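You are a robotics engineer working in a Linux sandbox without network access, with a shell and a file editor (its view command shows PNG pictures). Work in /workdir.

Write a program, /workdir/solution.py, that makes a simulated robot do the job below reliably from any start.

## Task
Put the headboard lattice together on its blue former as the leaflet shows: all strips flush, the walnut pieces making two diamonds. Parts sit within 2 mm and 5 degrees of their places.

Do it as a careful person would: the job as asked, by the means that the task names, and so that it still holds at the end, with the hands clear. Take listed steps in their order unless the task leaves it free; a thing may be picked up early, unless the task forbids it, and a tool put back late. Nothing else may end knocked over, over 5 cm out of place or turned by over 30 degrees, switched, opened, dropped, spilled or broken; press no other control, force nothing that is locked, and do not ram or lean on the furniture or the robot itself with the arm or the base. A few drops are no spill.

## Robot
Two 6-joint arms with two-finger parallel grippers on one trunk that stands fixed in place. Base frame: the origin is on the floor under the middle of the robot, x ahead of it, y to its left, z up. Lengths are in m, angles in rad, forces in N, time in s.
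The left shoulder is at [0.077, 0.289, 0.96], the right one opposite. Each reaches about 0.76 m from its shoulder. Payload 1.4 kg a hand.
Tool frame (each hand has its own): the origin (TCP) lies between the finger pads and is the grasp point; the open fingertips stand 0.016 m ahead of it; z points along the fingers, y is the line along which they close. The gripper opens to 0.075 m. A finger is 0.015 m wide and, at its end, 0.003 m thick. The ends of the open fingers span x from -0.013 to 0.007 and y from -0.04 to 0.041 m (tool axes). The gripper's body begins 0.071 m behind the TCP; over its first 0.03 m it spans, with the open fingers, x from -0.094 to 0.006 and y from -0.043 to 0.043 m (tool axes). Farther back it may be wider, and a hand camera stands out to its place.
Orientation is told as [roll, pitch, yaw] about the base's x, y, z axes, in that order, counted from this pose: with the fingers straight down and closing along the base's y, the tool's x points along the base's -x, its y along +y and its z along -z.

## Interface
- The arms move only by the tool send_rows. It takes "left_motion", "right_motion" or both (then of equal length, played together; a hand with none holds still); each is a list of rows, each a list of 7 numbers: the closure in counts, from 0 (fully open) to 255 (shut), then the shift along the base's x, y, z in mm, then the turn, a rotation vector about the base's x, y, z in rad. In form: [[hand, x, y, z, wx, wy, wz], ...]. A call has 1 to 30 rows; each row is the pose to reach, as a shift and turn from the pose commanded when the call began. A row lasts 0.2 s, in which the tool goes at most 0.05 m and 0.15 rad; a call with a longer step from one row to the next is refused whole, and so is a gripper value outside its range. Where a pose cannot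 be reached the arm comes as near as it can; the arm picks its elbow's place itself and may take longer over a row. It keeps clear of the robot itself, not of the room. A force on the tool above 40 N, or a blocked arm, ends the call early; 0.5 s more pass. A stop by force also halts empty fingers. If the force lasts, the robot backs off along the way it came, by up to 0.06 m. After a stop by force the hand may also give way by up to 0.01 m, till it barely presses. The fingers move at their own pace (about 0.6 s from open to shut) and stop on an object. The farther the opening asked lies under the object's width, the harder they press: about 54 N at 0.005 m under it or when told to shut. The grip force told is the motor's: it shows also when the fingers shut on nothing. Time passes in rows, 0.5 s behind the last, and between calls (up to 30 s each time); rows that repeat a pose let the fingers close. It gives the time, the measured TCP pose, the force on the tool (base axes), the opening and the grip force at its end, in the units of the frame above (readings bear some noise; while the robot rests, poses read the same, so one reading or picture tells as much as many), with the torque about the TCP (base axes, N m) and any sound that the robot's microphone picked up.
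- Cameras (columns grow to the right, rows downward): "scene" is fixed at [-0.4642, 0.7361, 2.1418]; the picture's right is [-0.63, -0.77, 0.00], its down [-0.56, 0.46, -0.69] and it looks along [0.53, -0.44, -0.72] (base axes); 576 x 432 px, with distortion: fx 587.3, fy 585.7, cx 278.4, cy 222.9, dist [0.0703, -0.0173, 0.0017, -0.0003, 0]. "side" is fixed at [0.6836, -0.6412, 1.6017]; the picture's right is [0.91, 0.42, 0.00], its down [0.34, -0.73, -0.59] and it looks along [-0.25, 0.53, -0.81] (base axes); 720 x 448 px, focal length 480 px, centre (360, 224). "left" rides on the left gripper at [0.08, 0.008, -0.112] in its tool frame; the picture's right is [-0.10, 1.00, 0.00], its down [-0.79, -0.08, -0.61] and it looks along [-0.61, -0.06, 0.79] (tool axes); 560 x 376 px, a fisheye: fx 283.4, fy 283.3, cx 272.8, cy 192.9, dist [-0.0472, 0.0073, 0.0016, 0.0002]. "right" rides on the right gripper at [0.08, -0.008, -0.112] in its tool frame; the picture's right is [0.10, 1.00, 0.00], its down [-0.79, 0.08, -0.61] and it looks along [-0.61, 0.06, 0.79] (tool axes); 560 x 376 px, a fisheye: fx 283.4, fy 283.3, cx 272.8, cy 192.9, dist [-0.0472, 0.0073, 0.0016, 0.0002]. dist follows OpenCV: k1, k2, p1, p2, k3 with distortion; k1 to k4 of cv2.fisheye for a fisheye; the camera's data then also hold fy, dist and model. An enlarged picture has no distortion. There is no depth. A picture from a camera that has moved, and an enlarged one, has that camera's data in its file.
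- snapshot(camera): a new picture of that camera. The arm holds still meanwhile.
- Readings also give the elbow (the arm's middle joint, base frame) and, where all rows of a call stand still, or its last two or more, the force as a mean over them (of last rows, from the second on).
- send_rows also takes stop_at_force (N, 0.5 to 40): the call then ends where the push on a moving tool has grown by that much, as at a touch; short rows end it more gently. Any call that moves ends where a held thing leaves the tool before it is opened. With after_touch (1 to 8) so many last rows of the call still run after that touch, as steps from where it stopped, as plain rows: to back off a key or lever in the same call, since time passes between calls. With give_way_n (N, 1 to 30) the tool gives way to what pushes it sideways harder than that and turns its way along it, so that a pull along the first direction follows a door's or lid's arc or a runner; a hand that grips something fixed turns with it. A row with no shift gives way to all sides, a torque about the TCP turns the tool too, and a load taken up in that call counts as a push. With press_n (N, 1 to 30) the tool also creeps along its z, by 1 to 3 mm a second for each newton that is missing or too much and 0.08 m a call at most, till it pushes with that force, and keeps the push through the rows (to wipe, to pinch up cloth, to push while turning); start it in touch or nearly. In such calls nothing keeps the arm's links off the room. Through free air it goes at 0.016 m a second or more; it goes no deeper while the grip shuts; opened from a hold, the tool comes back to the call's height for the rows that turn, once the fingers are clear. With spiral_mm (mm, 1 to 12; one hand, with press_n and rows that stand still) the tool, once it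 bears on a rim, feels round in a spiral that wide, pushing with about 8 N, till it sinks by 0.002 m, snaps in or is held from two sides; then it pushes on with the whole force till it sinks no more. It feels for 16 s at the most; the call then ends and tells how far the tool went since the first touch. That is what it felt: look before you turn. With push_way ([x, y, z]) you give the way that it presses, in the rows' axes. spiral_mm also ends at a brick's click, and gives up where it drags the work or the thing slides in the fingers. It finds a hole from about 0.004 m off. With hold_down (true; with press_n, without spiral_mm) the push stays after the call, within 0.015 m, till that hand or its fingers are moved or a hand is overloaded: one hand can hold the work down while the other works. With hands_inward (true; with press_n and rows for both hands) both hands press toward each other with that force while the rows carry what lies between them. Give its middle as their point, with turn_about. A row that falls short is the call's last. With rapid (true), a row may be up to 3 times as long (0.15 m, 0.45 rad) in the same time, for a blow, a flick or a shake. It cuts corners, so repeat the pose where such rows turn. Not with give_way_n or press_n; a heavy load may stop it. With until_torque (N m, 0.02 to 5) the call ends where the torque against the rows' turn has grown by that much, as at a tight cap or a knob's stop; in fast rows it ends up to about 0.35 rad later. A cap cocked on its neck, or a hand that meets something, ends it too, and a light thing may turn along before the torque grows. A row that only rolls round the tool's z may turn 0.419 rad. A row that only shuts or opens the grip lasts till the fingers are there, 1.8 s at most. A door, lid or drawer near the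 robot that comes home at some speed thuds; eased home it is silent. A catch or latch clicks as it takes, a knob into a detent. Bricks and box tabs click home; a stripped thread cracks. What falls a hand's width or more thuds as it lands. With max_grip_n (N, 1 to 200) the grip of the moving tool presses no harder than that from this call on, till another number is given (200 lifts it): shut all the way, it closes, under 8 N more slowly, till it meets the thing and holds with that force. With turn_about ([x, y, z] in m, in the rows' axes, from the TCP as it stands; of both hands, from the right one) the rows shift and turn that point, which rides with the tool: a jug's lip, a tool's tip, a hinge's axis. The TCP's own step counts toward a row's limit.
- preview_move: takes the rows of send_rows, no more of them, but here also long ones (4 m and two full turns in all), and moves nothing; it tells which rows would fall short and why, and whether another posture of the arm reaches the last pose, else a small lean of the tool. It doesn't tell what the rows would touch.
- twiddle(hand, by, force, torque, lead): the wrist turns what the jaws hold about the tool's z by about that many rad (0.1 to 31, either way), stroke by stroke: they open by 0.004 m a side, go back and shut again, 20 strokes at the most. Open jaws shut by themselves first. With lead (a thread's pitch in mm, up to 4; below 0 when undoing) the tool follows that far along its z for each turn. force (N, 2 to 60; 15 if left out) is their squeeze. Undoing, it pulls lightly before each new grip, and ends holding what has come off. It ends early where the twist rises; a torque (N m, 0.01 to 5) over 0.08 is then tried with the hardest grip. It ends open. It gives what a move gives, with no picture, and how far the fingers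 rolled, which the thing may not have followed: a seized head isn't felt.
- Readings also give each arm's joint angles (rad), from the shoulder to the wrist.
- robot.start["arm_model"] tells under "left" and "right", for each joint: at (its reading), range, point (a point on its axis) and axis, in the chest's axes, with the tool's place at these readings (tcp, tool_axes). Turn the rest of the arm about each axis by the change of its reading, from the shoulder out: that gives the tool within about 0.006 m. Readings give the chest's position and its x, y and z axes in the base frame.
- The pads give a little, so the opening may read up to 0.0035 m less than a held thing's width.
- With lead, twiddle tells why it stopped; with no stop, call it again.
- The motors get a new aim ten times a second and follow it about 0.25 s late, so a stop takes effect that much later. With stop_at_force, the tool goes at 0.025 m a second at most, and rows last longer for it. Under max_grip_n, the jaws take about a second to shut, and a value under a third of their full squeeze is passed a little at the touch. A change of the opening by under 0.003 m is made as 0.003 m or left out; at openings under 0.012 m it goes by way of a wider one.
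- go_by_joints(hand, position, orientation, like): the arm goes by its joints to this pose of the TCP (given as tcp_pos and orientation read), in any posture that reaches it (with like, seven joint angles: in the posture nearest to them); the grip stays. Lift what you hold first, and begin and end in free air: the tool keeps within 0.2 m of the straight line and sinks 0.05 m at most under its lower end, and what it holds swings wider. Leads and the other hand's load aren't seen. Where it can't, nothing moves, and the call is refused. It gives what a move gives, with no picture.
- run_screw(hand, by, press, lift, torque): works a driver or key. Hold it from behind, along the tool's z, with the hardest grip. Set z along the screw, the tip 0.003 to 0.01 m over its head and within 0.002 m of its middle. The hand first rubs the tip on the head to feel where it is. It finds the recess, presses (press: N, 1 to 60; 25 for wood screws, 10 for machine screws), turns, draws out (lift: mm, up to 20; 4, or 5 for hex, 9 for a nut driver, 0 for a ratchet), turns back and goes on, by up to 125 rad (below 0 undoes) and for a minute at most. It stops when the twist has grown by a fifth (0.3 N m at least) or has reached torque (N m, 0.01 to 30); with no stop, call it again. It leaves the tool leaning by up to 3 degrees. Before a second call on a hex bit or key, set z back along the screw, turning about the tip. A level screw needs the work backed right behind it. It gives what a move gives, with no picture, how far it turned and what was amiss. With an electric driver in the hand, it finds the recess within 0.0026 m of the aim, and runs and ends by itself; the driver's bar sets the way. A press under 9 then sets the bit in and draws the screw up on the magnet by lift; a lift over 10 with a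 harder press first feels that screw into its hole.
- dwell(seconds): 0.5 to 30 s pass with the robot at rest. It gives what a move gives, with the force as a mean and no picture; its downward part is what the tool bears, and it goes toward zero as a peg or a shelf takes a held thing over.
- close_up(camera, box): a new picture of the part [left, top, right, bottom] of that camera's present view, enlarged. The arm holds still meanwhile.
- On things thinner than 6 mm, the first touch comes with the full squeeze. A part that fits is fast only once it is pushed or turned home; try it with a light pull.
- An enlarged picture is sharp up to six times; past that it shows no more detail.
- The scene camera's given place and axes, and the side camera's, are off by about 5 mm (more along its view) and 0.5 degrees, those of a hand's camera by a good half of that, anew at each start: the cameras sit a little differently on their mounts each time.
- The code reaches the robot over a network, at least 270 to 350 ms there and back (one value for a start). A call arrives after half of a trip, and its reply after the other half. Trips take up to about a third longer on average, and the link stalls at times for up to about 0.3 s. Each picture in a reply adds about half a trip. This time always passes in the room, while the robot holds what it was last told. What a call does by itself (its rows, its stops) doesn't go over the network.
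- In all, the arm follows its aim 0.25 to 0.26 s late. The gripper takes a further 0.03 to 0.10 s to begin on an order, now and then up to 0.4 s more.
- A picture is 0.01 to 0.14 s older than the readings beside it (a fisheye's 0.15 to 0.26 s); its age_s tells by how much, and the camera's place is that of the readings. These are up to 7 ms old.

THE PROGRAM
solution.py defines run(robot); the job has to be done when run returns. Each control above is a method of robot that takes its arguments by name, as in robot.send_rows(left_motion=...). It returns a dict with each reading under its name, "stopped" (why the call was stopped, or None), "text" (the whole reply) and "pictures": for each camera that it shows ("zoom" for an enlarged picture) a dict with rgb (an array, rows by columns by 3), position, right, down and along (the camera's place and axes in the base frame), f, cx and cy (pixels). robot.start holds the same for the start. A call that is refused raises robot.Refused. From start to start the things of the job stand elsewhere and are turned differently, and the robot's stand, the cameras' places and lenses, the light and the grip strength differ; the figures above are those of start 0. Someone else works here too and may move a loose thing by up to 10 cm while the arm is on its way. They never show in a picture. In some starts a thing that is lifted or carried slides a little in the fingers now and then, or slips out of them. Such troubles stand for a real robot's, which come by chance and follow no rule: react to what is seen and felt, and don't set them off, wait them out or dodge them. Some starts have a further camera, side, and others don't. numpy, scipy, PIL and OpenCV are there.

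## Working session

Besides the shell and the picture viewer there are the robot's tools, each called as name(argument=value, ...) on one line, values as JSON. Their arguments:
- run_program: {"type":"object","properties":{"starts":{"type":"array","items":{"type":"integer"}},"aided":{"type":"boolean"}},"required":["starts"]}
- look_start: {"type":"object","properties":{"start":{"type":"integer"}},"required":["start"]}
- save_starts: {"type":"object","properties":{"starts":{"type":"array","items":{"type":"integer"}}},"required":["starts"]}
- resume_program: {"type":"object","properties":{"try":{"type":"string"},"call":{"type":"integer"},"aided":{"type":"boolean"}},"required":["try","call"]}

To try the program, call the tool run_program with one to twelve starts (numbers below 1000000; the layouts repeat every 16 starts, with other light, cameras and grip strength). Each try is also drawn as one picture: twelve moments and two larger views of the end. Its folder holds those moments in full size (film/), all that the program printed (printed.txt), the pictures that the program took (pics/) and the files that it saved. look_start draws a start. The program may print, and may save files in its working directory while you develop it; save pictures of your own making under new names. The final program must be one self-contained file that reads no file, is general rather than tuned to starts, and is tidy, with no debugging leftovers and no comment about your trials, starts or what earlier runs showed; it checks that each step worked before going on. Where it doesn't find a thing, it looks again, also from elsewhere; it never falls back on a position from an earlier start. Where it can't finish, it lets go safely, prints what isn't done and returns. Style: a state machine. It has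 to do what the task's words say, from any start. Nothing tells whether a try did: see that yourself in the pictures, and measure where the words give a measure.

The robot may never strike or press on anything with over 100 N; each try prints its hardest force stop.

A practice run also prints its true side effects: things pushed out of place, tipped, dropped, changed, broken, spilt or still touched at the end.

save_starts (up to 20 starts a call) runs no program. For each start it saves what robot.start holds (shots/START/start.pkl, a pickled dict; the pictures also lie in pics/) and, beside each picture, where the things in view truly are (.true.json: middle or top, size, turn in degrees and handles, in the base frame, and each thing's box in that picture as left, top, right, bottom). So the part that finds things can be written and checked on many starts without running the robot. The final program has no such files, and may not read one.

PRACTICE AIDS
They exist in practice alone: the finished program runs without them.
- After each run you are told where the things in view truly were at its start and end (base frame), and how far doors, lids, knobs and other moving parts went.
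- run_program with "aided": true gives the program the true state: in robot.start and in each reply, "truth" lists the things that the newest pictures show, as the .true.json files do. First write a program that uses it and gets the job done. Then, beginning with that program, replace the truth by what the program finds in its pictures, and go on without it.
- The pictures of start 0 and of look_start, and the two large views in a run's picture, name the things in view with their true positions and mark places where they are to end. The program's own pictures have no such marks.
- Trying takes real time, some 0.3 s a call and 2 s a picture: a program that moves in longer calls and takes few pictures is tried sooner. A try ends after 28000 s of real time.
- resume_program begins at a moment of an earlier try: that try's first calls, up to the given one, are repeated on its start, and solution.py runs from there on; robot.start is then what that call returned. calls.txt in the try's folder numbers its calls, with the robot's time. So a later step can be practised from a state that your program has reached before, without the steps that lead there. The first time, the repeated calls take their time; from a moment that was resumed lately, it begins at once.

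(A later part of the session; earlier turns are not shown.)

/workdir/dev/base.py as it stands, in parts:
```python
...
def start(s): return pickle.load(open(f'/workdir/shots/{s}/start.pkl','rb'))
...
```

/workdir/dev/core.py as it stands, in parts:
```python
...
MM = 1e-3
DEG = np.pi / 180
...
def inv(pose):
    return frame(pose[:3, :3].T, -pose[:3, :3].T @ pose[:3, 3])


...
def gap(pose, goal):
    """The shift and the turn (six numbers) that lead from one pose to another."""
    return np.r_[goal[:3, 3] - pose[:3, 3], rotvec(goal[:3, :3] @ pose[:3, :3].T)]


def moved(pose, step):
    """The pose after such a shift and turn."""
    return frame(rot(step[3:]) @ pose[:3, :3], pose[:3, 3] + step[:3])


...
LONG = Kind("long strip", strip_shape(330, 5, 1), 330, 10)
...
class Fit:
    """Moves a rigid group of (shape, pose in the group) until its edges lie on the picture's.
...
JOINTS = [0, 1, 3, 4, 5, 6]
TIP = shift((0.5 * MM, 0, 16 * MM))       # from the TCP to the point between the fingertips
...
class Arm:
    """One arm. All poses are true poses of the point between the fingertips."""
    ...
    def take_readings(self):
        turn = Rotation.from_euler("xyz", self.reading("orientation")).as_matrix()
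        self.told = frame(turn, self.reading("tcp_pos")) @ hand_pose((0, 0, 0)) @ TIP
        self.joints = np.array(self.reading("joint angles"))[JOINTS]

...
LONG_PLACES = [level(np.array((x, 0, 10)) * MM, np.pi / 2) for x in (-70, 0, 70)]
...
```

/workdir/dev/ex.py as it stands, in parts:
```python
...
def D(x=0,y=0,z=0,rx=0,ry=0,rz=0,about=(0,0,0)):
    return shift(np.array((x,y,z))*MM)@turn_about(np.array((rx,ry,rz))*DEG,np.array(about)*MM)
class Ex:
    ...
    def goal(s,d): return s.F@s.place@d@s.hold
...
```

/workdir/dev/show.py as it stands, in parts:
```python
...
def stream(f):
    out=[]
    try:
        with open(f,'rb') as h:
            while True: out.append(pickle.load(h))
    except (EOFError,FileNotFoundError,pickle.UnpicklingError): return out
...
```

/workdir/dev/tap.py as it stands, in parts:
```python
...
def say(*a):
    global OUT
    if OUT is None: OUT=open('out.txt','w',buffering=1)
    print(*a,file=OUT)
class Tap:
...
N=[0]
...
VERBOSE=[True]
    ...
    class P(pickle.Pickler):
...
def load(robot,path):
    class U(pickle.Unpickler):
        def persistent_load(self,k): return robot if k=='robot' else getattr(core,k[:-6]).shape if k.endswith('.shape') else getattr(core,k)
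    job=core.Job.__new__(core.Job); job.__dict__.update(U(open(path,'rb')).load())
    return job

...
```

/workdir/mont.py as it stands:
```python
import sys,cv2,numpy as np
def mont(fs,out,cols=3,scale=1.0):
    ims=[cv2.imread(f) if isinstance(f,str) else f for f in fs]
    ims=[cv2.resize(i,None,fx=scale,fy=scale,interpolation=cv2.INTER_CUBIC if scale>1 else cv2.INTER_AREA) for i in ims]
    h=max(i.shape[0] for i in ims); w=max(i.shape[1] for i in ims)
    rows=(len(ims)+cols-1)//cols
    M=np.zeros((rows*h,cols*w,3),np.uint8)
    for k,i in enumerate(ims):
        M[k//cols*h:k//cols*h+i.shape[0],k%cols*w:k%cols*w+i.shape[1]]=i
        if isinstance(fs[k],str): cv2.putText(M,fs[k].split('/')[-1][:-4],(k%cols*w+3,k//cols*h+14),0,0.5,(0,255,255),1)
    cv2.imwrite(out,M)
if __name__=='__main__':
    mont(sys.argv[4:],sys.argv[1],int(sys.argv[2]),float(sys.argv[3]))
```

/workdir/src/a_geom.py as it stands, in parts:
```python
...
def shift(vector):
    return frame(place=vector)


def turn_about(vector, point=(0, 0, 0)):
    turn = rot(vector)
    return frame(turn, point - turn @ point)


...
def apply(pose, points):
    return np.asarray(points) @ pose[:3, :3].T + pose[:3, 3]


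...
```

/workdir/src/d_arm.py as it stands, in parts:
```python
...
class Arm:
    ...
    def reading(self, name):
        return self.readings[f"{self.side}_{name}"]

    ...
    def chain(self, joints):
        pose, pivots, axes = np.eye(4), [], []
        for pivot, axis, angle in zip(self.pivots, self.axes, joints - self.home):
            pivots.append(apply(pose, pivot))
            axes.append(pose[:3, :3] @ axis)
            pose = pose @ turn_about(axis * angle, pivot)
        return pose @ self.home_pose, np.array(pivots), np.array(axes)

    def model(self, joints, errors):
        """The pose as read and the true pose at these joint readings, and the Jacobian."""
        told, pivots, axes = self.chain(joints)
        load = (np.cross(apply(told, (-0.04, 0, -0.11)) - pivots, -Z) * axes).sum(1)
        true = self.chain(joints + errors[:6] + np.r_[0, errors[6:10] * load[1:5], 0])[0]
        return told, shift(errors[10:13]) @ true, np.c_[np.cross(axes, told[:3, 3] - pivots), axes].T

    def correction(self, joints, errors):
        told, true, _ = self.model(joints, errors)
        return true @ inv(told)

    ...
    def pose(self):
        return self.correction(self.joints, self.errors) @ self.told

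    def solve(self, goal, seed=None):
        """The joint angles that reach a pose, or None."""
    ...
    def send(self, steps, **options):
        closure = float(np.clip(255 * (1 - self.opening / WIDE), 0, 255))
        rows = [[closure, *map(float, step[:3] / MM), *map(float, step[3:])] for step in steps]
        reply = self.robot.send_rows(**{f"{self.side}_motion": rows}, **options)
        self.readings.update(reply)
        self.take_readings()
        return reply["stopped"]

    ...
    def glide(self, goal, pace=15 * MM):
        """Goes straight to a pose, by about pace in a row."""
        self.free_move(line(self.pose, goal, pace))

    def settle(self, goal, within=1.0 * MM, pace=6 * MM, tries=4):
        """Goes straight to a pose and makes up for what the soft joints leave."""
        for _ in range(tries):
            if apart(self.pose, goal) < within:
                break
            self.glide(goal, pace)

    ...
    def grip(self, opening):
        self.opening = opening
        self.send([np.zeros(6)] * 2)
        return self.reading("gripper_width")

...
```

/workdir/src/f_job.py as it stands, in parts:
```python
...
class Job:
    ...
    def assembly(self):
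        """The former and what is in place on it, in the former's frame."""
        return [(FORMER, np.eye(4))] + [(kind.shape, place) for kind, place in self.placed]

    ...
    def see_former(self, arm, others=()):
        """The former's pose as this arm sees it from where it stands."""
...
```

```bash
cd /workdir && python3 - <<'EOF'
import sys; sys.path.insert(0,'dev')
from show import stream
c=stream('runs/012_start10/calls.pkl')
for n,kw,r in c[1:14]:
    print(r['clock'],r['left_tcp_pos'],r['left_orientation'],r['left_wrist_force'],r['left_wrist_torque'],r['left_joint angles'],r.get('left_mean force'))
print(c[3][2]['text'][:300])
import pickle,numpy as np
s=pickle.load(open('shots/10/start.pkl','rb'))
m=s['arm_model']['left']
for k in m: print(k,np.round(m[k],3).tolist())
EOF
```

```text
95.8 [0.3901, -0.0141, 0.8674] [-0.018, -0.089, 0.07] [0.6, 1.0, -0.7] [0.02, 0.0, -0.02] [0.71, 0.843, 0.0, 1.066, 1.157, 1.621, 0.777] None
97.7 [0.3652, -0.0091, 0.8495] [0.073, -0.038, 0.059] [-4.2, 4.3, -0.6] [-0.02, -0.03, 0.01] [0.749, 0.867, 0.0, 1.1, 1.199, 1.649, 0.81] None
98.9 [0.3668, -0.0098, 0.8502] [0.07, -0.04, 0.061] [-1.0, 0.2, -0.6] [0.0, 0.0, 0.0] [0.747, 0.871, 0.0, 1.091, 1.201, 1.648, 0.81] None
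100.1 [0.3672, -0.0108, 0.8507] [0.067, -0.042, 0.061] [-4.1, 4.2, -0.5] [-0.04, -0.02, 0.0] [0.747, 0.873, 0.0, 1.087, 1.201, 1.648, 0.81] None
101.4 [0.3707, -0.0108, 0.8525] [0.059, -0.047, 0.065] [-0.3, 0.0, -0.9] [-0.01, -0.05, 0.05] [0.742, 0.871, 0.0, 1.08, 1.201, 1.646, 0.808] None
102.6 [0.374, -0.0117, 0.8553] [0.047, -0.056, 0.068] [-1.5, -1.1, -1.0] [0.03, -0.01, 0.04] [0.737, 0.867, 0.0, 1.077, 1.194, 1.642, 0.806] None
103.9 [0.3756, -0.0113, 0.8559] [0.038, -0.056, 0.061] [-0.8, -0.4, 0.4] [0.04, 0.02, -0.02] [0.733, 0.864, 0.0, 1.079, 1.187, 1.637, 0.794] None
105.1 [0.3796, -0.0129, 0.8609] [0.024, -0.066, 0.065] [3.7, -3.4, -0.4] [0.05, 0.05, 0.05] [0.728, 0.859, 0.0, 1.066, 1.187, 1.635, 0.792] None
106.3 [0.383, -0.013, 0.862] [0.009, -0.066, 0.066] [1.2, -1.2, -2.0] [0.04, 0.0, 0.01] [0.721, 0.859, 0.0, 1.063, 1.182, 1.623, 0.787] None
107.5 [0.3889, -0.0135, 0.8691] [-0.014, -0.082, 0.071] [-4.1, 4.0, -1.8] [-0.04, -0.09, 0.04] [0.71, 0.845, 0.0, 1.058, 1.171, 1.618, 0.78] None
108.9 [0.4022, -0.0163, 0.8828] [-0.067, -0.115, 0.073] [-0.1, -0.3, -0.7] [0.01, 0.02, 0.0] [0.693, 0.826, 0.0, 1.038, 1.148, 1.602, 0.761] None
110.2 [0.4012, -0.0161, 0.8833] [-0.065, -0.113, 0.073] [-0.2, -1.4, 0.4] [0.03, -0.01, -0.02] [0.693, 0.824, 0.0, 1.038, 1.154, 1.602, 0.759] None
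111.4 [0.3992, -0.0159, 0.8813] [-0.061, -0.108, 0.071] [0.5, 0.3, -0.3] [0.03, -0.01, 0.03] [0.696, 0.822, 0.0, 1.049, 1.15, 1.602, 0.763] None
clock: 98.9
left_tcp_pos: [0.3668, -0.0098, 0.8502]
left_orientation: [0.07, -0.04, 0.061]
left_wrist_force: [-1.0, 0.2, -0.6]
left_wrist_torque: [0.0, 0.0, 0.0]
left_gripper_width: 0.0584
left_grasp_force: 59.3
left_joint angles: [0.747, 0.871, 0.0, 1.091, 1.201, 1.648, 0.81]
left_elbow: [0.2229, 0
at [0.754, 0.269, 0.0, 1.583, 1.282, 1.579, 0.757]
range [[-2.583, 3.019], [-1.536, 2.059], [0.0, 0.0], [0.035, 3.054], [-1.536, 1.536], [0.035, 3.107], [-2.059, 2.059]]
point [[0.06, 0.3, -0.041], [0.075, 0.286, 0.0], [0.075, 0.286, 0.0], [0.126, 0.238, 0.254], [0.309, 0.066, 0.244], [0.339, 0.038, 0.17], [0.31, 0.065, 0.135]]
axis [[0.0, 0.0, -1.0], [0.685, 0.729, 0.0], [0.0, 0.0, 0.0], [0.685, 0.729, 0.0], [0.685, 0.729, 0.0], [0.729, -0.685, 0.007], [-0.011, -0.001, 1.0]]Traceback (most recent call last):
  File "<stdin>", line 10, in <module>
    return _wrapfunc(a, 'round', decimals=decimals, out=out)
    return _wrapit(obj, method, *args, **kwds)
    result = getattr(arr, method)(*args, **kwds)
numpy._core._exceptions._UFuncOutputCastingError: Cannot cast ufunc 'multiply' output from dtype('float64') to dtype('bool') with casting rule 'same_kind'
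```

```bash
cd /workdir && python3 - <<'EOF'
import sys,glob; sys.path.insert(0,'dev')
from show import stream
import numpy as np
np.set_printoptions(precision=3,suppress=True,linewidth=200)
# radial force readings in free air for earlier runs
for d in sorted(glob.glob('runs/00[89]*'))+['runs/010_start10']:
    c=stream(d+'/calls.pkl'); out=[]
    for n,kw,r in c[1:]:
        if n!='send_rows': continue
        s='left' if 'left_motion' in kw else 'right'
        out.append('%s%.0f'%(s[0],np.linalg.norm(r[s+'_wrist_force'][:2])))
    print(d,' '.join(out))
EOF
```

```text
runs/008_start2 l0 r1 r1 r1 r2 r2 r1 r1 r1 r1 l2 l2 l2 l3 l1 l2 l1 l5 l2 l1 r1 r0 r1
runs/008_start4 l1 r1 r1 r1 r1 r1 r2 r4 r1 l1 l1 l1 l2 l5 l1 l3
runs/009_start0 l1 r1 r2 r5 r1 r1 r1 r1 r3 r1 l2 l1 l2 l2 l1 l1 l2 l2 l2 l1 l1 l3 l1 r2 r1 r1 r2 r1 r7
runs/009_start1 r0 r1 r0 r1 r3 r1 r1 r4 r1 l3 l3 l2 l1 l3 l8 l0 l2 l0 l4 l2 l4 l1 r3 r1 r2 r2 r0 r2
runs/009_start10 l1 r1 r1 r1 r1 r1 r6 r1 r2 r1 l1 l2 l1 l2 l1 l1 l2 l1 l1 l2 l1 l1 r1 r1 r1 r1 r1 r0
runs/009_start13 l1 r3 r1 r2 r1 r1 r1 r1 r1 r1 l2 l7 l1 l0 l1 l2 l1 l0 l4 l8 l2 l1 r2 r1 r5 r3 r2
runs/009_start5 l1 r1 r5 r2 r2 r0 r1 r2 r1 l2 l4 l3 l5 l0 l2 l1 l1 l2 l1 l1 l1 r1 r1 r3 r0 r3
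runs/009_start9 l0 r2 r1 r1 r2 r1 r1 r4 r1 l1 l1 l1 l1 l1 l5 l0 l1 l1 l6 l5 l2 r1 r3 r3 r5
runs/010_start10 l1 r3 r1 r0 r2 r1 r4 r1 r1 r1 l1 l2 l1 l6 l2 l0 l0 l1 l3 l4 l1 l4 l1 l2 l4 l1 l1 l1 l0
```

```bash
cd /workdir && cat > solution.py <<'EOF'
import sys; sys.path.insert(0,'/workdir/dev')
from ex import *
@guard
def run(robot):
    job=load(robot,'/workdir/runs/010_start10/state_held.pkl'); arm=job.left
    def p(tag,r): say('%-6s'%tag,r['clock'],r['left_tcp_pos'],r['left_orientation'],r['left_wrist_force'],r['left_wrist_torque'],np.array(r['left_joint angles'])[JOINTS]*1000,r.get('left_mean force'))
    arm.glide(shift(Z*0.05)@arm.pose); p('up',arm.readings)
    for i in range(5): p('dwell',robot.dwell(seconds=0.5))
    arm.send([np.array([-0.01,0.005,-0.005,0,0,0])]); p('move',arm.readings)
    for i in range(5): arm.send([np.zeros(6)]); p('still',arm.readings)
    for i in range(3): p('dwell',robot.dwell(seconds=3))
    for i in range(3):
        r=robot.snapshot(camera='left')['pictures']['left']; say(r['position'],r['along'],r.get('age_s'))
    arm.grip(0.066); p('open',arm.readings)
    for i in range(3):
        arm.send([np.array([0.005,0.005,0.005,0,0,0])]); p('move',arm.readings)
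        for i in range(2): p('dwell',robot.dwell(seconds=0.5))
EOF
```

```text
(no output)
```

resume_program(try="010_start10", call=47)

```text
start 10: the program ran to its end; ended at 134 s after 28 calls; force stops 0; side effects: none; picture: runs/013_start10/film.png
truly, at the start (base frame, m): long lattice strip middle [0.25, -0.05, 0.749], turned -90.0 degrees; long lattice strip middle [0.291, -0.05, 0.749], turned -90.0 degrees; long lattice strip middle [0.332, -0.05, 0.749], turned -90.0 degrees; short lattice strip middle [0.4, 0.166, 0.749], turned -90.0 degrees; short lattice strip middle [0.4, 0.206, 0.749], turned -90.0 degrees; short lattice strip middle [0.4, 0.246, 0.749], turned -90.0 degrees; short lattice strip middle [0.332, 0.289, 0.749], turned 97.0 degrees; short lattice strip middle [0.4, 0.326, 0.749], turned -90.0 degrees; walnut diagonal middle [0.302, -0.392, 0.749], turned 97.0 degrees; walnut diagonal middle [0.48, -0.424, 0.74], turned -7.0 degrees; walnut diagonal middle [0.238, -0.348, 0.749], turned 173.0 degrees; walnut diagonal middle [0.345, -0.358, 0.749], turned 72.0 degrees; walnut diagonal middle [0.268, -0.279, 0.749], turned -86.0 degrees; walnut diagonal middle [0.51, -0.285, 0.749], turned -86.0 degrees; walnut diagonal middle [0.387, -0.339, 0.749], turned -102.0 degrees; walnut diagonal middle [0.444, -0.252, 0.749], turned -177.0 degrees
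truly, at the end (base frame, m): long lattice strip middle [0.25, -0.05, 0.749], turned -90.0 degrees; long lattice strip middle [0.291, -0.05, 0.749], turned -90.0 degrees; long lattice strip middle [0.384, -0.045, 0.783], turned -90.0 degrees; short lattice strip middle [0.4, 0.166, 0.749], turned -90.0 degrees; short lattice strip middle [0.4, 0.206, 0.749], turned -90.0 degrees; short lattice strip middle [0.4, 0.246, 0.749], turned -90.0 degrees; short lattice strip middle [0.332, 0.289, 0.749], turned 97.0 degrees; short lattice strip middle [0.4, 0.326, 0.749], turned -90.0 degrees; walnut diagonal middle [0.302, -0.392, 0.749], turned 97.0 degrees; walnut diagonal middle [0.48, -0.424, 0.74], turned -7.0 degrees; walnut diagonal middle [0.238, -0.348, 0.749], turned 173.0 degrees; walnut diagonal middle [0.345, -0.358, 0.749], turned 72.0 degrees; walnut diagonal middle [0.268, -0.279, 0.749], turned -86.0 degrees; walnut diagonal middle [0.51, -0.285, 0.749], turned -86.0 degrees; walnut diagonal middle [0.387, -0.339, 0.749], turned -102.0 degrees; walnut diagonal middle [0.444, -0.252, 0.749], turned -177.0 degrees
```

```bash
cd /workdir && cat runs/013_start10/out.txt
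```

```text
up     95.8 [0.39, -0.0142, 0.8674] [-0.018, -0.089, 0.07] [0.7, 1.0, -0.7] [0.02, 0.0, -0.02] [ 710.  843. 1066. 1155. 1621.  778.] [0.79, -0.77, 1.5]
dwell  97.2 [0.39, -0.0142, 0.8674] [-0.018, -0.089, 0.07] [-0.1, -0.3, -1.7] [0.04, -0.04, 0.03] [ 710.  843. 1066. 1155. 1621.  778.] [-0.07, -0.24, -0.87]
dwell  98.5 [0.3901, -0.0142, 0.8675] [-0.018, -0.089, 0.07] [0.2, -0.3, -1.2] [0.04, -0.05, 0.01] [ 710.  843. 1066. 1155. 1621.  778.] [0.24, -0.12, -0.74]
dwell  99.8 [0.3901, -0.0142, 0.8675] [-0.018, -0.089, 0.07] [-0.4, -1.7, -1.0] [0.02, -0.03, 0.04] [ 710.  843. 1066. 1155. 1621.  778.] [0.22, -0.25, -0.69]
dwell  101.1 [0.3901, -0.0142, 0.8676] [-0.018, -0.089, 0.07] [0.1, 0.0, -1.7] [0.05, -0.05, -0.02] [ 710.  843. 1066. 1155. 1620.  778.] [0.05, -0.3, -0.79]
dwell  102.4 [0.3902, -0.0143, 0.8677] [-0.018, -0.089, 0.07] [0.7, -0.7, -1.3] [0.03, 0.0, 0.01] [ 710.  843. 1066. 1155. 1620.  778.] [0.12, -0.17, -0.96]
move   103.5 [0.3809, -0.0088, 0.8651] [-0.017, -0.087, 0.068] [3.7, -4.3, 0.1] [0.09, 0.05, 0.0] [ 716.  794. 1161. 1112. 1621.  782.] [0.79, -0.77, 1.5]
still  104.5 [0.3809, -0.0085, 0.8647] [-0.016, -0.087, 0.068] [0.6, -0.8, -0.1] [0.07, 0.0, -0.04] [ 716.  796. 1161. 1112. 1620.  780.] [0.68, -1.35, -0.4]
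still  105.5 [0.3808, -0.0086, 0.8647] [-0.016, -0.087, 0.068] [1.2, -0.7, -0.4] [0.02, 0.03, -0.03] [ 716.  796. 1161. 1112. 1620.  780.] [1.7, -0.82, -0.23]
still  106.5 [0.3808, -0.0086, 0.8647] [-0.016, -0.087, 0.068] [1.1, -0.9, -0.4] [0.04, 0.03, 0.01] [ 716.  796. 1161. 1112. 1620.  780.] [0.77, -0.86, -0.39]
still  107.5 [0.3808, -0.0086, 0.8647] [-0.016, -0.087, 0.068] [1.3, -1.4, -0.2] [0.03, -0.02, -0.04] [ 716.  796. 1162. 1112. 1620.  780.] [1.15, -0.64, -0.23]
still  108.5 [0.3807, -0.0086, 0.8647] [-0.016, -0.087, 0.068] [1.7, -1.6, -0.1] [0.06, 0.01, -0.02] [ 716.  796. 1162. 1112. 1620.  780.] [1.54, -1.18, -0.39]
dwell  112.3 [0.3807, -0.0086, 0.8648] [-0.016, -0.086, 0.068] [1.3, -0.6, -0.4] [0.02, -0.02, -0.05] [ 716.  796. 1162. 1112. 1620.  780.] [1.18, -0.97, -0.46]
dwell  116.1 [0.3806, -0.0087, 0.8648] [-0.016, -0.086, 0.068] [0.9, -0.9, 0.0] [0.03, 0.05, 0.01] [ 716.  794. 1162. 1112. 1620.  782.] [1.11, -0.82, -0.36]
dwell  120.0 [0.3805, -0.0087, 0.8649] [-0.016, -0.086, 0.068] [1.2, -1.1, -0.9] [0.03, -0.02, -0.01] [ 716.  794. 1162. 1112. 1620.  782.] [1.24, -0.77, -0.39]
[ 0.29 -0.01  0.97] [ 0.68 -0.03 -0.73] 0.179
[ 0.29 -0.01  0.97] [ 0.68 -0.03 -0.73] 0.173
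[ 0.29 -0.01  0.97] [ 0.68 -0.03 -0.73] 0.189
open   122.7 [0.3806, -0.0086, 0.8649] [-0.016, -0.087, 0.068] [0.1, -0.2, -0.3] [0.02, -0.01, -0.04] [ 716.  794. 1162. 1112. 1620.  780.] [-0.01, -0.12, -0.35]
move   123.7 [0.3852, -0.0063, 0.8709] [-0.021, -0.092, 0.068] [1.5, -1.3, -0.1] [0.0, -0.02, 0.03] [ 705.  792. 1143. 1126. 1620.  770.] [-0.01, -0.12, -0.35]
dwell  125.1 [0.3853, -0.0064, 0.8707] [-0.021, -0.092, 0.068] [-0.1, -0.4, 0.2] [-0.02, -0.05, 0.02] [ 705.  792. 1143. 1126. 1620.  771.] [-0.08, -0.16, -0.45]
dwell  126.4 [0.3853, -0.0064, 0.8708] [-0.021, -0.092, 0.068] [0.4, -0.6, -0.2] [0.02, -0.05, 0.0] [ 705.  792. 1143. 1126. 1620.  771.] [-0.07, -0.15, -0.44]
move   127.4 [0.3905, -0.0002, 0.8744] [-0.017, -0.091, 0.07] [-2.9, 1.6, -1.2] [-0.06, -0.05, 0.03] [ 688.  794. 1126. 1145. 1620.  756.] [-0.01, -0.12, -0.35]
dwell  128.7 [0.3906, -0.0006, 0.8745] [-0.019, -0.093, 0.07] [-0.3, -0.5, -0.3] [-0.01, -0.04, 0.04] [ 689.  794. 1126. 1143. 1620.  756.] [-0.06, -0.18, -0.41]
dwell  130.0 [0.3906, -0.0006, 0.8745] [-0.019, -0.093, 0.07] [-0.1, 0.5, 0.1] [0.01, -0.03, -0.02] [ 689.  794. 1126. 1143. 1620.  756.] [-0.18, -0.18, -0.42]
move   131.0 [0.3949, 0.0056, 0.8793] [-0.017, -0.089, 0.07] [-4.3, 3.2, -0.9] [-0.03, -0.1, 0.09] [ 672.  792. 1110. 1162. 1620.  738.] [-0.01, -0.12, -0.35]
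dwell  132.3 [0.3953, 0.0052, 0.8796] [-0.017, -0.092, 0.07] [0.5, 0.9, 0.1] [0.02, -0.04, 0.02] [ 674.  791. 1110. 1161. 1620.  740.] [-0.11, -0.1, -0.3]
dwell  133.8 [0.3953, 0.0052, 0.8797] [-0.019, -0.093, 0.07] [0.2, -0.1, -0.2] [0.01, -0.02, 0.04] [ 674.  791. 1110. 1161. 1620.  740.] [-0.69, -0.07, -0.44]
```

```bash
cd /workdir && cat > solution.py <<'EOF'
import sys; sys.path.insert(0,'/workdir/dev')
from ex import *
@guard
def run(robot):
    job=load(robot,'/workdir/runs/010_start10/state_held.pkl'); arm=job.left
    arm.glide(shift(Z*0.05)@arm.pose)
    for rep,sg in enumerate((np.array([1,1,1,1,1,1.]),np.array([1,1,-1,1,-1,1.]))):
      arm.send([O]*3)
      q0=arm.joints.copy(); T0=arm.told.copy(); C0=arm.chain(q0)[0]
      def cmd(c): return T0@inv(C0)@arm.chain(q0+c*sg)[0]@inv(TIP)
      def meas():
        q=arm.joints.copy()
        for _ in range(3):
            t,_,J=arm.model(q,arm.errors*0); q=q+np.linalg.solve(J,gap(t,C0@inv(T0)@arm.told))
        return q,J
      prev=0
      for c in [20,40,36,32,28,24,20,10,0,-20,-16,-12,-8,-4,0,10,12,14]:
        c*=1e-3; n=max(2,int(abs(c-prev)/0.004))
        st=[gap(cmd(prev),cmd(prev+(c-prev)*(i+1)/n)) for i in range(n)]
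        arm.send(st); prev=c; f1=np.linalg.norm(arm.reading('wrist_force'))
        arm.send([O]*4)
        q,J=meas(); w=np.r_[arm.reading('mean force'),arm.reading('wrist_torque')]
        w[3:]+=np.cross(arm.told[:3,:3]@(0,0,-0.016),w[:3])
        say('%3.0f'%(c*1e3),'lead',' '.join('%6.1f'%v for v in (c-(q-q0)*sg)*1e3),' raw',' '.join('%4.0f'%v for v in (c-(arm.joints-q0)*sg)*1e3),' tau',' '.join('%5.2f'%v for v in -J.T@w*sg),'%.0f'%f1)
      say('')
EOF
```

```text
(no output)
```

resume_program(try="010_start10", call=47)

```text
start 10: the program ran to its end; ended at 206 s after 75 calls; force stops 0; side effects: la long2 is still touched; picture: runs/014_start10/film.png
truly, at the start (base frame, m): long lattice strip middle [0.25, -0.05, 0.749], turned -90.0 degrees; long lattice strip middle [0.291, -0.05, 0.749], turned -90.0 degrees; long lattice strip middle [0.332, -0.05, 0.749], turned -90.0 degrees; short lattice strip middle [0.4, 0.166, 0.749], turned -90.0 degrees; short lattice strip middle [0.4, 0.206, 0.749], turned -90.0 degrees; short lattice strip middle [0.4, 0.246, 0.749], turned -90.0 degrees; short lattice strip middle [0.332, 0.289, 0.749], turned 97.0 degrees; short lattice strip middle [0.4, 0.326, 0.749], turned -90.0 degrees; walnut diagonal middle [0.302, -0.392, 0.749], turned 97.0 degrees; walnut diagonal middle [0.48, -0.424, 0.74], turned -7.0 degrees; walnut diagonal middle [0.238, -0.348, 0.749], turned 173.0 degrees; walnut diagonal middle [0.345, -0.358, 0.749], turned 72.0 degrees; walnut diagonal middle [0.268, -0.279, 0.749], turned -86.0 degrees; walnut diagonal middle [0.51, -0.285, 0.749], turned -86.0 degrees; walnut diagonal middle [0.387, -0.339, 0.749], turned -102.0 degrees; walnut diagonal middle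 [0.444, -0.252, 0.749], turned -177.0 degrees
truly, at the end (base frame, m): long lattice strip middle [0.25, -0.05, 0.749], turned -90.0 degrees; long lattice strip middle [0.291, -0.05, 0.749], turned -90.0 degrees; long lattice strip middle [0.381, -0.054, 0.844], turned -90.0 degrees; short lattice strip middle [0.4, 0.166, 0.749], turned -90.0 degrees; short lattice strip middle [0.4, 0.206, 0.749], turned -90.0 degrees; short lattice strip middle [0.4, 0.246, 0.749], turned -90.0 degrees; short lattice strip middle [0.332, 0.289, 0.749], turned 97.0 degrees; short lattice strip middle [0.4, 0.326, 0.749], turned -90.0 degrees; walnut diagonal middle [0.302, -0.392, 0.749], turned 97.0 degrees; walnut diagonal middle [0.48, -0.424, 0.74], turned -7.0 degrees; walnut diagonal middle [0.238, -0.348, 0.749], turned 173.0 degrees; walnut diagonal middle [0.345, -0.358, 0.749], turned 72.0 degrees; walnut diagonal middle [0.268, -0.279, 0.749], turned -86.0 degrees; walnut diagonal middle [0.51, -0.285, 0.749], turned -86.0 degrees; walnut diagonal middle [0.387, -0.339, 0.749], turned -102.0 degrees; walnut diagonal middle [0.444, -0.252, 0.749], turned -177.0 degrees
```

```bash
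cd /workdir && cat runs/014_start10/out.txt
```

```text
 20 lead    4.4   16.8    3.4   -3.1   11.0   11.0  raw    4   18    2   -3   11    9  tau  0.10 -0.22 -0.23 -0.12 -0.05  0.01 1
 40 lead    2.4   12.5   11.5   -5.9   12.6    6.3  raw    1   16    6   -4   13    6  tau -0.00  0.08  0.07  0.06 -0.01  0.02 1
 36 lead    0.6    9.8    8.8   -9.7    8.5    2.6  raw   -1   12    6   -8    9    2  tau -0.07 -0.09 -0.04  0.01  0.05 -0.02 3
 32 lead   -0.9    4.2   19.1  -18.4    6.4    0.4  raw   -2    6   16  -17    7   -2  tau -0.11 -0.41 -0.54 -0.33  0.02  0.06 2
 28 lead   -1.4    4.2   10.8  -13.5    3.6   -1.7  raw   -2    4   10  -14    5   -2  tau -0.06 -0.23 -0.01  0.15 -0.02 -0.01 1
 24 lead   -1.3    3.5   11.0  -11.5    2.9   -5.0  raw   -3    5    8  -11    4   -4  tau -0.03 -0.18 -0.00  0.11 -0.01 -0.01 1
 20 lead   -0.9    0.1   14.2  -15.6    4.5   -0.2  raw   -1    1   13  -15    6   -1  tau  0.05 -0.30 -0.21 -0.06 -0.04 -0.00 1
 10 lead   -0.2    1.4    4.9  -11.2    1.9    4.9  raw   -1    1    6  -13    3    4  tau -0.04 -0.12  0.15  0.24 -0.01 -0.06 3
  0 lead    0.9    1.1    3.0   -9.6    4.4    2.5  raw    0    2    0   -9    5    1  tau -0.05 -0.05  0.26  0.31  0.01 -0.05 3
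-20 lead    0.7   -3.8   12.4  -16.0    5.1   -1.5  raw   -1   -4   11  -17    6   -1  tau -0.09 -0.34 -0.16  0.02 -0.00 -0.01 3
-16 lead    3.0    1.2   10.1   -8.7    7.1    3.7  raw    1    1    8   -9    6    3  tau -0.16 -0.36 -0.31 -0.12  0.02  0.07 6
-12 lead    4.8    3.4   18.5  -13.7   10.2    7.1  raw    3    5   16  -12   10    7  tau -0.04 -0.06  0.09  0.15  0.01  0.03 5
 -8 lead    5.1    7.3    9.0   -6.0   13.8    8.8  raw    4    9    4   -5   14    9  tau  0.09 -0.27 -0.23 -0.07 -0.04  0.02 1
 -4 lead    4.3   13.4    1.6   -2.7   11.6    9.5  raw    4   12    3   -4   11   10  tau  0.10 -0.40 -0.50 -0.31 -0.06  0.08 6
  0 lead    3.4    8.4   11.2   -8.6   11.6   10.9  raw    3    9   12  -11   12   10  tau  0.03  0.10  0.18  0.14 -0.01  0.02 3
 10 lead    4.4   10.8    7.1   -7.1   13.3    7.2  raw    3   12    4   -6   13    6  tau -0.08 -0.27 -0.35 -0.21 -0.00  0.05 5
 12 lead    4.2   13.7    1.3   -1.7   11.7    8.9  raw    3   14    1   -4   12    8  tau  0.07  0.13  0.26  0.22 -0.02  0.03 2
 14 lead    5.5   15.9   -5.1   -1.5   13.6    8.8  raw    3   16   -6   -2   14    8  tau  0.05 -0.32 -0.40 -0.25 -0.06  0.06 1

 20 lead   -2.0    2.3   -7.8    1.4   11.5    1.7  raw   -1    4   -7    2   12    1  tau -0.01 -0.34  0.37 -0.21  0.04  0.03 4
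 40 lead   -0.5   -3.7  -19.1   -6.6   10.1   -1.4  raw   -0   -4  -20   -7   11   -2  tau  0.04 -0.33  0.56 -0.43  0.07  0.07 7
 36 lead   -3.8   -9.8  -26.3  -12.6    8.2   -5.7  raw   -2  -10  -25  -13    8   -6  tau  0.07  0.05 -0.29  0.30  0.01 -0.05 1
 32 lead   -5.8  -14.7  -27.4  -16.3    6.2   -7.8  raw   -3  -14  -26  -15    4   -8  tau -0.05 -0.28  0.27 -0.12 -0.02 -0.02 5
 28 lead   -5.9  -18.9  -28.3  -15.5    2.2   -9.8  raw   -5  -18  -28  -16    2   -8  tau -0.08 -0.14 -0.07  0.16 -0.01 -0.02 1
 24 lead   -6.3  -16.8  -18.7  -10.7    2.5  -10.2  raw   -5  -15  -15   -9    3  -11  tau -0.05 -0.14 -0.11  0.21 -0.03 -0.07 3
 20 lead   -4.1  -17.0  -19.1   -9.9   -0.7   -9.9  raw   -3  -19  -22  -13   -1   -9  tau -0.08 -0.26  0.04  0.13 -0.03 -0.01 1
 10 lead   -5.8  -14.5  -11.1   -7.7   -0.3   -4.5  raw   -4  -15  -11   -9   -0   -4  tau  0.02  0.01 -0.37  0.38 -0.02 -0.06 6
  0 lead   -4.8  -15.9  -17.3  -12.3    2.3   -5.3  raw   -3  -16  -18  -12    0   -5  tau -0.06 -0.22 -0.03  0.16 -0.02 -0.05 5
-20 lead   -3.5  -14.8  -12.7   -7.0   -0.9   -6.1  raw   -2  -15  -15  -10    0   -6  tau  0.02 -0.02 -0.32  0.37 -0.03 -0.05 6
-16 lead   -2.7  -11.4  -13.3   -7.1    3.1   -2.3  raw   -2  -11  -15   -9    4   -3  tau  0.02 -0.48  0.38 -0.13  0.04  0.02 2
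-12 lead   -0.8  -10.0  -20.9  -11.6    3.7   -1.3  raw    0   -9  -18  -10    4   -1  tau  0.09 -0.49  0.55 -0.29  0.07  0.05 2
 -8 lead   -3.5   -6.5  -17.4   -8.1    8.1   -4.0  raw   -3   -5  -14   -6    8   -4  tau -0.06 -0.24  0.36 -0.26  0.02  0.03 1
 -4 lead   -2.0   -8.4  -21.9  -10.3    8.7   -2.7  raw    0   -6  -18   -9    9   -2  tau  0.13 -0.10 -0.05  0.14  0.11  0.02 5
  0 lead   -0.5   -5.8  -15.0   -9.2    7.0    0.5  raw    0   -4  -11   -7    7   -1  tau  0.02 -0.32  0.43 -0.28  0.07  0.06 1
 10 lead   -2.0    0.5   -8.4   -0.9   13.3   -2.1  raw   -0   -1  -10   -2   14   -0  tau  0.15 -0.03  0.07 -0.06  0.07 -0.01 1
 12 lead   -0.4    2.3   -6.1    0.9   10.3    1.5  raw    2    1   -8   -2   11    2  tau  0.13 -0.16  0.19 -0.12  0.09  0.00 1
 14 lead   -0.8    0.0   -9.3   -0.8   12.4    1.0  raw   -0    2   -7   -0   13   -0  tau  0.09 -0.18  0.23 -0.15  0.09  0.06 1
```

```bash
cd /workdir && cat >> dev/ex.py <<'EOF'
def ends_pose(kind,v):
    """x, yA, zA, yB, zB, roll: lower middle of both ends, mm/deg"""
    x,yA,zA,yB,zB,roll=v; L=kind.length/MM
    return D(x,(yA+yB)/2,(zA+zB)/2)@turn_about((0,-(zA-zB)/L,(yA-yB)/L),(0,0,-0.01))@turn_about((roll*DEG,0,0),(0,0,-0.01))
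def ends_of(kind,P):
    a,b=(apply(P,[(kind.length/2,0,-0.01),(-kind.length/2,0,-0.01)])+(0,0,0.01))/MM
    return np.array([(a[0]+b[0])/2,a[1],a[2],b[1],b[2],np.degrees(np.arctan2(P[2,1],P[2,2]))])
fm=lambda v:'x%5.1f A%5.1f %5.1f B%5.1f %5.1f r%5.1f'%tuple(v)
class Ey(Ex):
    def now(s): return ends_of(s.kind,inv(s.F@s.place)@s.arm.pose@inv(s.hold))
    def tell(s,tag):
        a=s.arm; R=(s.F@s.place)[:3,:3]
        say('#%-3d %-7s'%(N[0],tag),fm(s.now()),' f %4.1f %4.1f %4.1f'%tuple(R.T@np.array(a.readings.get(a.side+'_mean force',(0,0,0)))))
    def see(s,tag='see',update=False,doubt=(.002,.002,.002,.05,.02,.02),quiet=False):
        a=s.arm; v=VERBOSE[0]; VERBOSE[0]=False
        F,pic=s.job.see_former(a,[(s.kind.shape,a.pose@inv(s.hold))])
        f=Fit(pic,[(s.kind.shape,np.eye(4))],a.pose@inv(s.hold),doubt,[(sh,F@at) for sh,at in s.job.assembly()],6)
        r=ends_of(s.kind,inv(F@s.place)@f.pose)
        if not quiet: say('#%-3d %-7s'%(N[0],tag),fm(r),' q %.2f'%f.quality,' dF %.1f %.1f %.1f'%tuple(gap(s.F,F)[:3]/MM),' dH %.1f %.1f'%(np.linalg.norm(gap(a.pose@inv(s.hold),f.pose)[:3])/MM,np.linalg.norm(gap(a.pose@inv(s.hold),f.pose)[3:])/DEG))
        VERBOSE[0]=v
        if update: s.F=F; s.hold=inv(f.pose)@a.pose
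        return r
    def at(s,v): return s.goal(ends_pose(s.kind,v))
    def begin(s): s.cmd=s.now()
    def to(s,tag,n,rest=3,quiet=False,**kw):
        """continue the commanded path"""
        new=s.cmd.copy()
        for k,val in kw.items(): new[['x','yA','zA','yB','zB','r'].index(k)]=val
        a=s.arm; C=inv(a.correction(a.joints,a.errors))
        T=[C@s.at(s.cmd+(new-s.cmd)*min(i/n,1))@inv(TIP) for i in range(n+1+rest)]
        r=a.send([gap(T[0],t) for t in T[1:]]); s.cmd=new
        if not quiet: s.tell(tag)
        return r
EOF
cat > solution.py <<'EOF'
import sys; sys.path.insert(0,'/workdir/dev')
from ex import *
@guard
def run(robot):
    job=load(robot,'/workdir/runs/010_start10/state_held.pkl'); arm=job.left
    e=Ey(job,arm,LONG,LONG_PLACES[0],job.hold)
    rng=np.random.default_rng(0)
    for k in range(3):
        h=np.array((-3,-3,16,-3,28,-6.))
        arm.settle(e.at(h+(0,0,5,0,5,0)),1.5*MM); e.see(update=True,quiet=True)
        arm.settle(e.at(h),1.2*MM); e.see(update=True); e.begin()
        e.to('down',6,x=-3,yA=-3,yB=-3,zA=4,zB=18)
        e.to('sweepA',14,yA=7,zA=-1); 
        e.to('deep',5,yA=2,zA=-5);
        e.to('along',10,x=6); e.see()
        e.to('downB',8,zB=3)
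        e.to('sweepB',14,yB=7,zB=-2)
        e.to('home',8,x=1,yA=0,yB=0,zA=-7,zB=-7,r=0); e.see()
        e.to('up',10,x=0,zA=30,zB=30,quiet=True); say('')
EOF
```

```text
(no output)
```

resume_program(try="010_start10", call=47)

```text
start 10: the program ran to its end; ended at 204 s after 54 calls; force stops 0; side effects: la long2 is still touched; picture: runs/015_start10/film.png
truly, at the start (base frame, m): long lattice strip middle [0.25, -0.05, 0.749], turned -90.0 degrees; long lattice strip middle [0.291, -0.05, 0.749], turned -90.0 degrees; long lattice strip middle [0.332, -0.05, 0.749], turned -90.0 degrees; short lattice strip middle [0.4, 0.166, 0.749], turned -90.0 degrees; short lattice strip middle [0.4, 0.206, 0.749], turned -90.0 degrees; short lattice strip middle [0.4, 0.246, 0.749], turned -90.0 degrees; short lattice strip middle [0.332, 0.289, 0.749], turned 97.0 degrees; short lattice strip middle [0.4, 0.326, 0.749], turned -90.0 degrees; walnut diagonal middle [0.302, -0.392, 0.749], turned 97.0 degrees; walnut diagonal middle [0.48, -0.424, 0.74], turned -7.0 degrees; walnut diagonal middle [0.238, -0.348, 0.749], turned 173.0 degrees; walnut diagonal middle [0.345, -0.358, 0.749], turned 72.0 degrees; walnut diagonal middle [0.268, -0.279, 0.749], turned -86.0 degrees; walnut diagonal middle [0.51, -0.285, 0.749], turned -86.0 degrees; walnut diagonal middle [0.387, -0.339, 0.749], turned -102.0 degrees; walnut diagonal middle [0.444, -0.252, 0.749], turned -177.0 degrees
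truly, at the end (base frame, m): long lattice strip middle [0.25, -0.05, 0.749], turned -90.0 degrees; long lattice strip middle [0.291, -0.05, 0.749], turned -90.0 degrees; long lattice strip middle [0.389, -0.053, 0.794], turned -91.0 degrees; short lattice strip middle [0.4, 0.166, 0.749], turned -90.0 degrees; short lattice strip middle [0.4, 0.206, 0.749], turned -90.0 degrees; short lattice strip middle [0.4, 0.246, 0.749], turned -90.0 degrees; short lattice strip middle [0.332, 0.289, 0.749], turned 97.0 degrees; short lattice strip middle [0.4, 0.326, 0.749], turned -90.0 degrees; walnut diagonal middle [0.302, -0.392, 0.749], turned 97.0 degrees; walnut diagonal middle [0.48, -0.424, 0.74], turned -7.0 degrees; walnut diagonal middle [0.238, -0.348, 0.749], turned 173.0 degrees; walnut diagonal middle [0.345, -0.358, 0.749], turned 72.0 degrees; walnut diagonal middle [0.268, -0.279, 0.749], turned -86.0 degrees; walnut diagonal middle [0.51, -0.285, 0.749], turned -86.0 degrees; walnut diagonal middle [0.387, -0.339, 0.749], turned -101.0 degrees; walnut diagonal middle [0.444, -0.252, 0.749], turned -177.0 degrees
```

```bash
cd /workdir && cat runs/015_start10/out.txt
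```

```text
#10  see     x -2.7 A -3.5  15.3 B -3.8  26.0 r -6.1  q 0.86  dF -0.4 -0.2 -0.2  dH 0.1 0.1
#11  down    x -2.2 A -1.1   5.1 B -0.2  16.5 r -6.1  f -0.2 -1.1 -0.2
#12  sweepA  x -4.2 A -0.7   0.8 B -3.8  18.2 r -7.3  f -0.7 -2.3 -0.3
#13  deep    x -3.1 A -1.5   0.5 B -4.0  18.9 r -7.3  f -0.9 -0.9  2.6
#14  along   x -1.4 A -2.4   0.8 B -4.5  24.9 r -7.8  f -2.0 -1.2  2.2
#15  see     x -3.2 A -1.2   0.4 B -1.8  24.4 r -7.8  q 0.87  dF 1.4 2.2 -0.1  dH 0.0 0.0
#16  downB   x -0.4 A -1.8   0.7 B -3.8  15.8 r -7.2  f -0.7 -1.0  1.2
#17  sweepB  x  0.3 A -1.2   0.8 B  4.0  10.0 r -7.1  f -0.0 -1.5  0.7
#18  home    x -6.1 A -1.3  -0.3 B  2.3   8.8 r -0.8  f  2.7  3.1  2.9
#19  see     x -7.1 A -1.0  -0.0 B  3.6   9.7 r -0.7  q 0.89  dF 0.6 1.4 -0.5  dH 0.1 0.3

#28  see     x -3.4 A -2.6  15.4 B -2.5  26.5 r -6.0  q 0.85  dF 0.4 0.5 -0.1  dH 0.0 0.1
#29  down    x -2.2 A -1.7   6.8 B -1.7  19.6 r -6.0  f -0.5 -0.4  0.6
#30  sweepA  x -3.3 A -0.7   0.6 B -3.3  18.5 r -7.2  f  0.1 -1.5 -0.1
#31  deep    x -2.0 A -1.5   0.2 B -4.1  18.0 r -7.2  f -1.7 -1.4  2.3
#32  along   x -0.3 A -1.8   0.2 B -4.8  24.6 r -7.5  f -2.9 -1.1  2.8
#33  see     x -1.5 A -1.2   0.4 B -2.7  23.9 r -7.5  q 0.84  dF 0.8 1.4 -0.4  dH 0.1 0.1
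#34  downB   x  0.7 A -2.0   0.2 B -4.6  15.5 r -7.1  f  1.3  1.9  2.9
#35  sweepB  x  0.4 A -1.4   0.4 B  2.0   9.7 r -7.2  f  0.7  1.0  2.3
#36  home    x -3.7 A -0.7  -0.5 B  0.9   8.4 r -0.6  f  2.2  2.4  3.2
#37  see     x -4.4 A -1.0  -0.1 B  1.0   9.4 r -0.4  q 0.90  dF -0.1 0.3 -0.6  dH 0.2 0.1

#44  see     x -2.8 A -2.5  16.1 B -2.0  28.5 r -6.3  q 0.86  dF -0.2 -0.0 -0.6  dH 0.0 0.1
#45  down    x -2.3 A -2.1   7.7 B -2.0  19.9 r -6.2  f  0.1  1.0  1.5
#46  sweepA  x -3.9 A -0.6   0.8 B -4.2  17.6 r -7.2  f -1.8 -2.9  1.2
#47  deep    x -2.8 A -1.2   0.4 B -5.8  18.4 r -7.5  f -0.6 -0.3  2.6
#48  along   x -1.1 A -2.0   0.4 B -4.8  22.7 r -7.7  f -2.4 -1.1  3.8
#49  see     x -2.9 A -1.2   0.5 B -2.3  22.2 r -7.7  q 0.87  dF 1.1 1.9 -0.5  dH 0.0 0.0
#50  downB   x -0.7 A -1.8   0.5 B -4.3  14.6 r -7.5  f -0.0  0.7  2.7
#51  sweepB  x -0.2 A -1.7   0.3 B  1.7   9.8 r -7.3  f -0.3  0.0  2.7
#52  home    x -5.0 A -0.9  -0.5 B  2.0   8.7 r -0.5  f  2.3  2.2  3.7
#53  see     x -5.8 A -1.0  -0.0 B  2.4   9.6 r -0.4  q 0.89  dF 0.1 0.8 -0.8  dH 0.1 0.2
```

```bash
cd /workdir && cat > t10.py <<'EOF'
import sys; sys.path.insert(0,'dev')
from show import stream
from core import *
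import pickle
np.set_printoptions(precision=2,suppress=True,linewidth=200)
s=pickle.load(open('shots/10/start.pkl','rb')); arm=Arm(None,dict(s),'left')
c=stream('runs/015_start10/calls.pkl')
cmd=None; L=[];T=[]
for n,kw,r in c[1:]:
    if n!='send_rows': continue
    arm.readings.update(r); arm.take_readings(); tcp=arm.told@inv(TIP)
    if cmd is None: cmd=tcp
    else:
        row=np.array(kw['left_motion'][-1][1:]); row[:3]*=MM; cmd=moved(cmd,row)
    if 'left_mean force' not in r: continue
    _,_,J=arm.model(arm.joints,arm.errors)
    w=np.r_[r['left_mean force'],r['left_wrist_torque']]; w[3:]+=np.cross(arm.told[:3,:3]@(0,0,-0.016),w[:3])
    L.append(np.linalg.solve(J,gap(arm.told,cmd@TIP))); T.append(-J.T@w)
L=np.array(L);T=np.array(T)
for j in range(6):
    k=np.polyfit(L[:,j],T[:,j],1); print(j,'K %.1f'%k[0],'corr %.2f'%np.corrcoef(L[:,j],T[:,j])[0,1],'lead range',L[:,j].min()*1e3,L[:,j].max()*1e3,'res',np.std(T[:,j]-np.polyval(k,L[:,j])))
print(np.c_[L*1e3,T][:14])
print(np.linalg.norm(J[:3],axis=0))
EOF
python3 t10.py
```

```text
0 K 48.3 corr 0.80 lead range -13.247893568791097 1.496049831421989 res 0.13320707946292107
1 K 28.5 corr 0.56 lead range -7.810465687039987 37.65728401893411 res 0.4839904527921963
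2 K 58.1 corr 0.81 lead range -8.91695057352978 27.071443049110183 res 0.33251214533071144
3 K 4.0 corr 0.09 lead range -19.9598433649828 14.088178226448703 res 0.3962735848358984
4 K 8.5 corr 0.75 lead range -30.235870004497727 3.325531795681327 res 0.07921641725834414
5 K 5.7 corr 0.70 lead range -5.477936000360362 26.306901853260307 res 0.05161093354514006
[[ -1.94   7.65  -0.95  -3.49 -12.01   2.93   0.26   0.04   0.27   0.22  -0.11  -0.  ]
 [  1.5    3.32   8.16  12.76 -19.74  26.31   0.28   0.12   0.59   0.43  -0.18   0.2 ]
 [ -3.16   9.26  10.46  -5.06 -28.59   9.86  -0.05   1.1    0.86   0.13  -0.25   0.07]
 [-10.66  10.42  17.73   5.03 -23.04   2.22  -0.32   1.1    1.12   0.37  -0.12   0.  ]
 [ -0.71  24.23   1.41  14.09  -3.2    7.76  -0.01   0.57   0.58   0.19  -0.09   0.08]
 [  1.45  21.78   4.37   9.42  -5.31   2.01   0.33   0.44   0.51   0.23  -0.09   0.1 ]
 [ -4.75  31.03   2.31   1.56  -1.23   0.26  -0.01   0.75  -0.52  -0.85   0.19   0.06]
 [ -4.05  -3.13  -7.13  11.32   0.02   2.88  -0.06  -0.51  -0.25   0.04   0.02  -0.02]
 [ -2.1   12.24   8.55 -16.4   -7.52  -0.55  -0.02   0.29   0.31   0.12  -0.01  -0.05]
 [ -0.04   8.3    7.96   8.06 -17.39  26.27   0.33   0.1    0.31   0.21  -0.17   0.18]
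 [ -5.3   12.02  12.33 -11.16 -29.38   8.28  -0.14   1.13   1.12   0.37  -0.19  -0.03]
 [-10.98  12.4   21.62  -4.47 -19.16  -1.42  -0.61   1.37   1.39   0.47   0.    -0.07]
 [ -1.1   25.86   5.61   6.75  -1.13   5.73  -0.17   0.76  -0.21  -0.64  -0.07   0.11]
 [ -0.99  22.13  11.21   2.23  -6.65  -5.48  -0.05   0.76   0.11  -0.3    0.     0.  ]]
[0.45 0.46 0.4  0.26 0.18 0.04]
```

```bash
cd /workdir && cat >> dev/ex.py <<'EOF'
STIFF=np.array([80,80,80,10,10,10.])
KEYS=['x','yA','zA','yB','zB','r','fx','fyA','fzA','fyB','fzB']
class Ez(Ey):
    def begin(s): s.cmd=np.r_[s.now(),np.zeros(5)]
    def command(s,v):
        a=s.arm; g=s.at(v[:6]); P=g@inv(s.hold); R=(s.F@s.place)[:3,:3]; w=np.zeros(6)
        for sg,f in ((1,(v[6],v[7],v[8])),(-1,(0,v[9],v[10]))):
            f=R@f; w+=np.r_[f,np.cross(apply(P,(sg*s.kind.length/2,0,-0.008))-g[:3,3],f)]
        return inv(s.C)@moved(g,s.J@(s.J.T@w/STIFF))@inv(TIP)
    def to(s,tag,n,rest=3,quiet=False,**kw):
        new=s.cmd.copy()
        for k,val in kw.items(): new[KEYS.index(k)]=val
        a=s.arm; s.C=a.correction(a.joints,a.errors); s.J=a.model(a.joints,a.errors)[2]
        T=[s.command(s.cmd+(new-s.cmd)*min(i/n,1)) for i in range(n+1+rest)]
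        r=a.send([gap(T[0],t) for t in T[1:]]); s.cmd=new
        if not quiet: s.tell(tag)
        return r
EOF
cat > solution.py <<'EOF'
import sys; sys.path.insert(0,'/workdir/dev')
from ex import *
@guard
def run(robot):
    job=load(robot,'/workdir/runs/010_start10/state_held.pkl'); arm=job.left
    e=Ez(job,arm,LONG,LONG_PLACES[0],job.hold)
    for k in range(3):
        h=np.array((-3,-2.5,16,-3,28,-6.))
        arm.settle(e.at(h+(0,0,5,0,5,0)),1.5*MM); e.see(update=True,quiet=True)
        arm.settle(e.at(h),1.5*MM); e.see(update=True); e.begin()
        e.to('down',6,x=-3,yA=-2.5,yB=-3,zA=8,zB=20,fzA=-1,quiet=True)
        e.to('sweepA',10,yA=2,zA=5,fyA=1.2); 
        e.to('along',10,x=0.5,yA=0,zA=2,zB=16,r=-3,fyA=0,fzA=-0.5,fx=2.5+k*0.5); e.see()
        e.to('downB',8,zB=9,fzB=-1.2)
        e.to('sweepB',12,yB=2,zB=6,fyB=1.5)
        e.to('home',8,yB=0,zA=0,zB=0,r=0,fyB=0,fzA=-2,fzB=-2); e.see()
        e.to('up',10,x=0,fx=0,fzA=0,fzB=0,zA=30,zB=30,quiet=True); say('')
EOF
```

```text
(no output)
```

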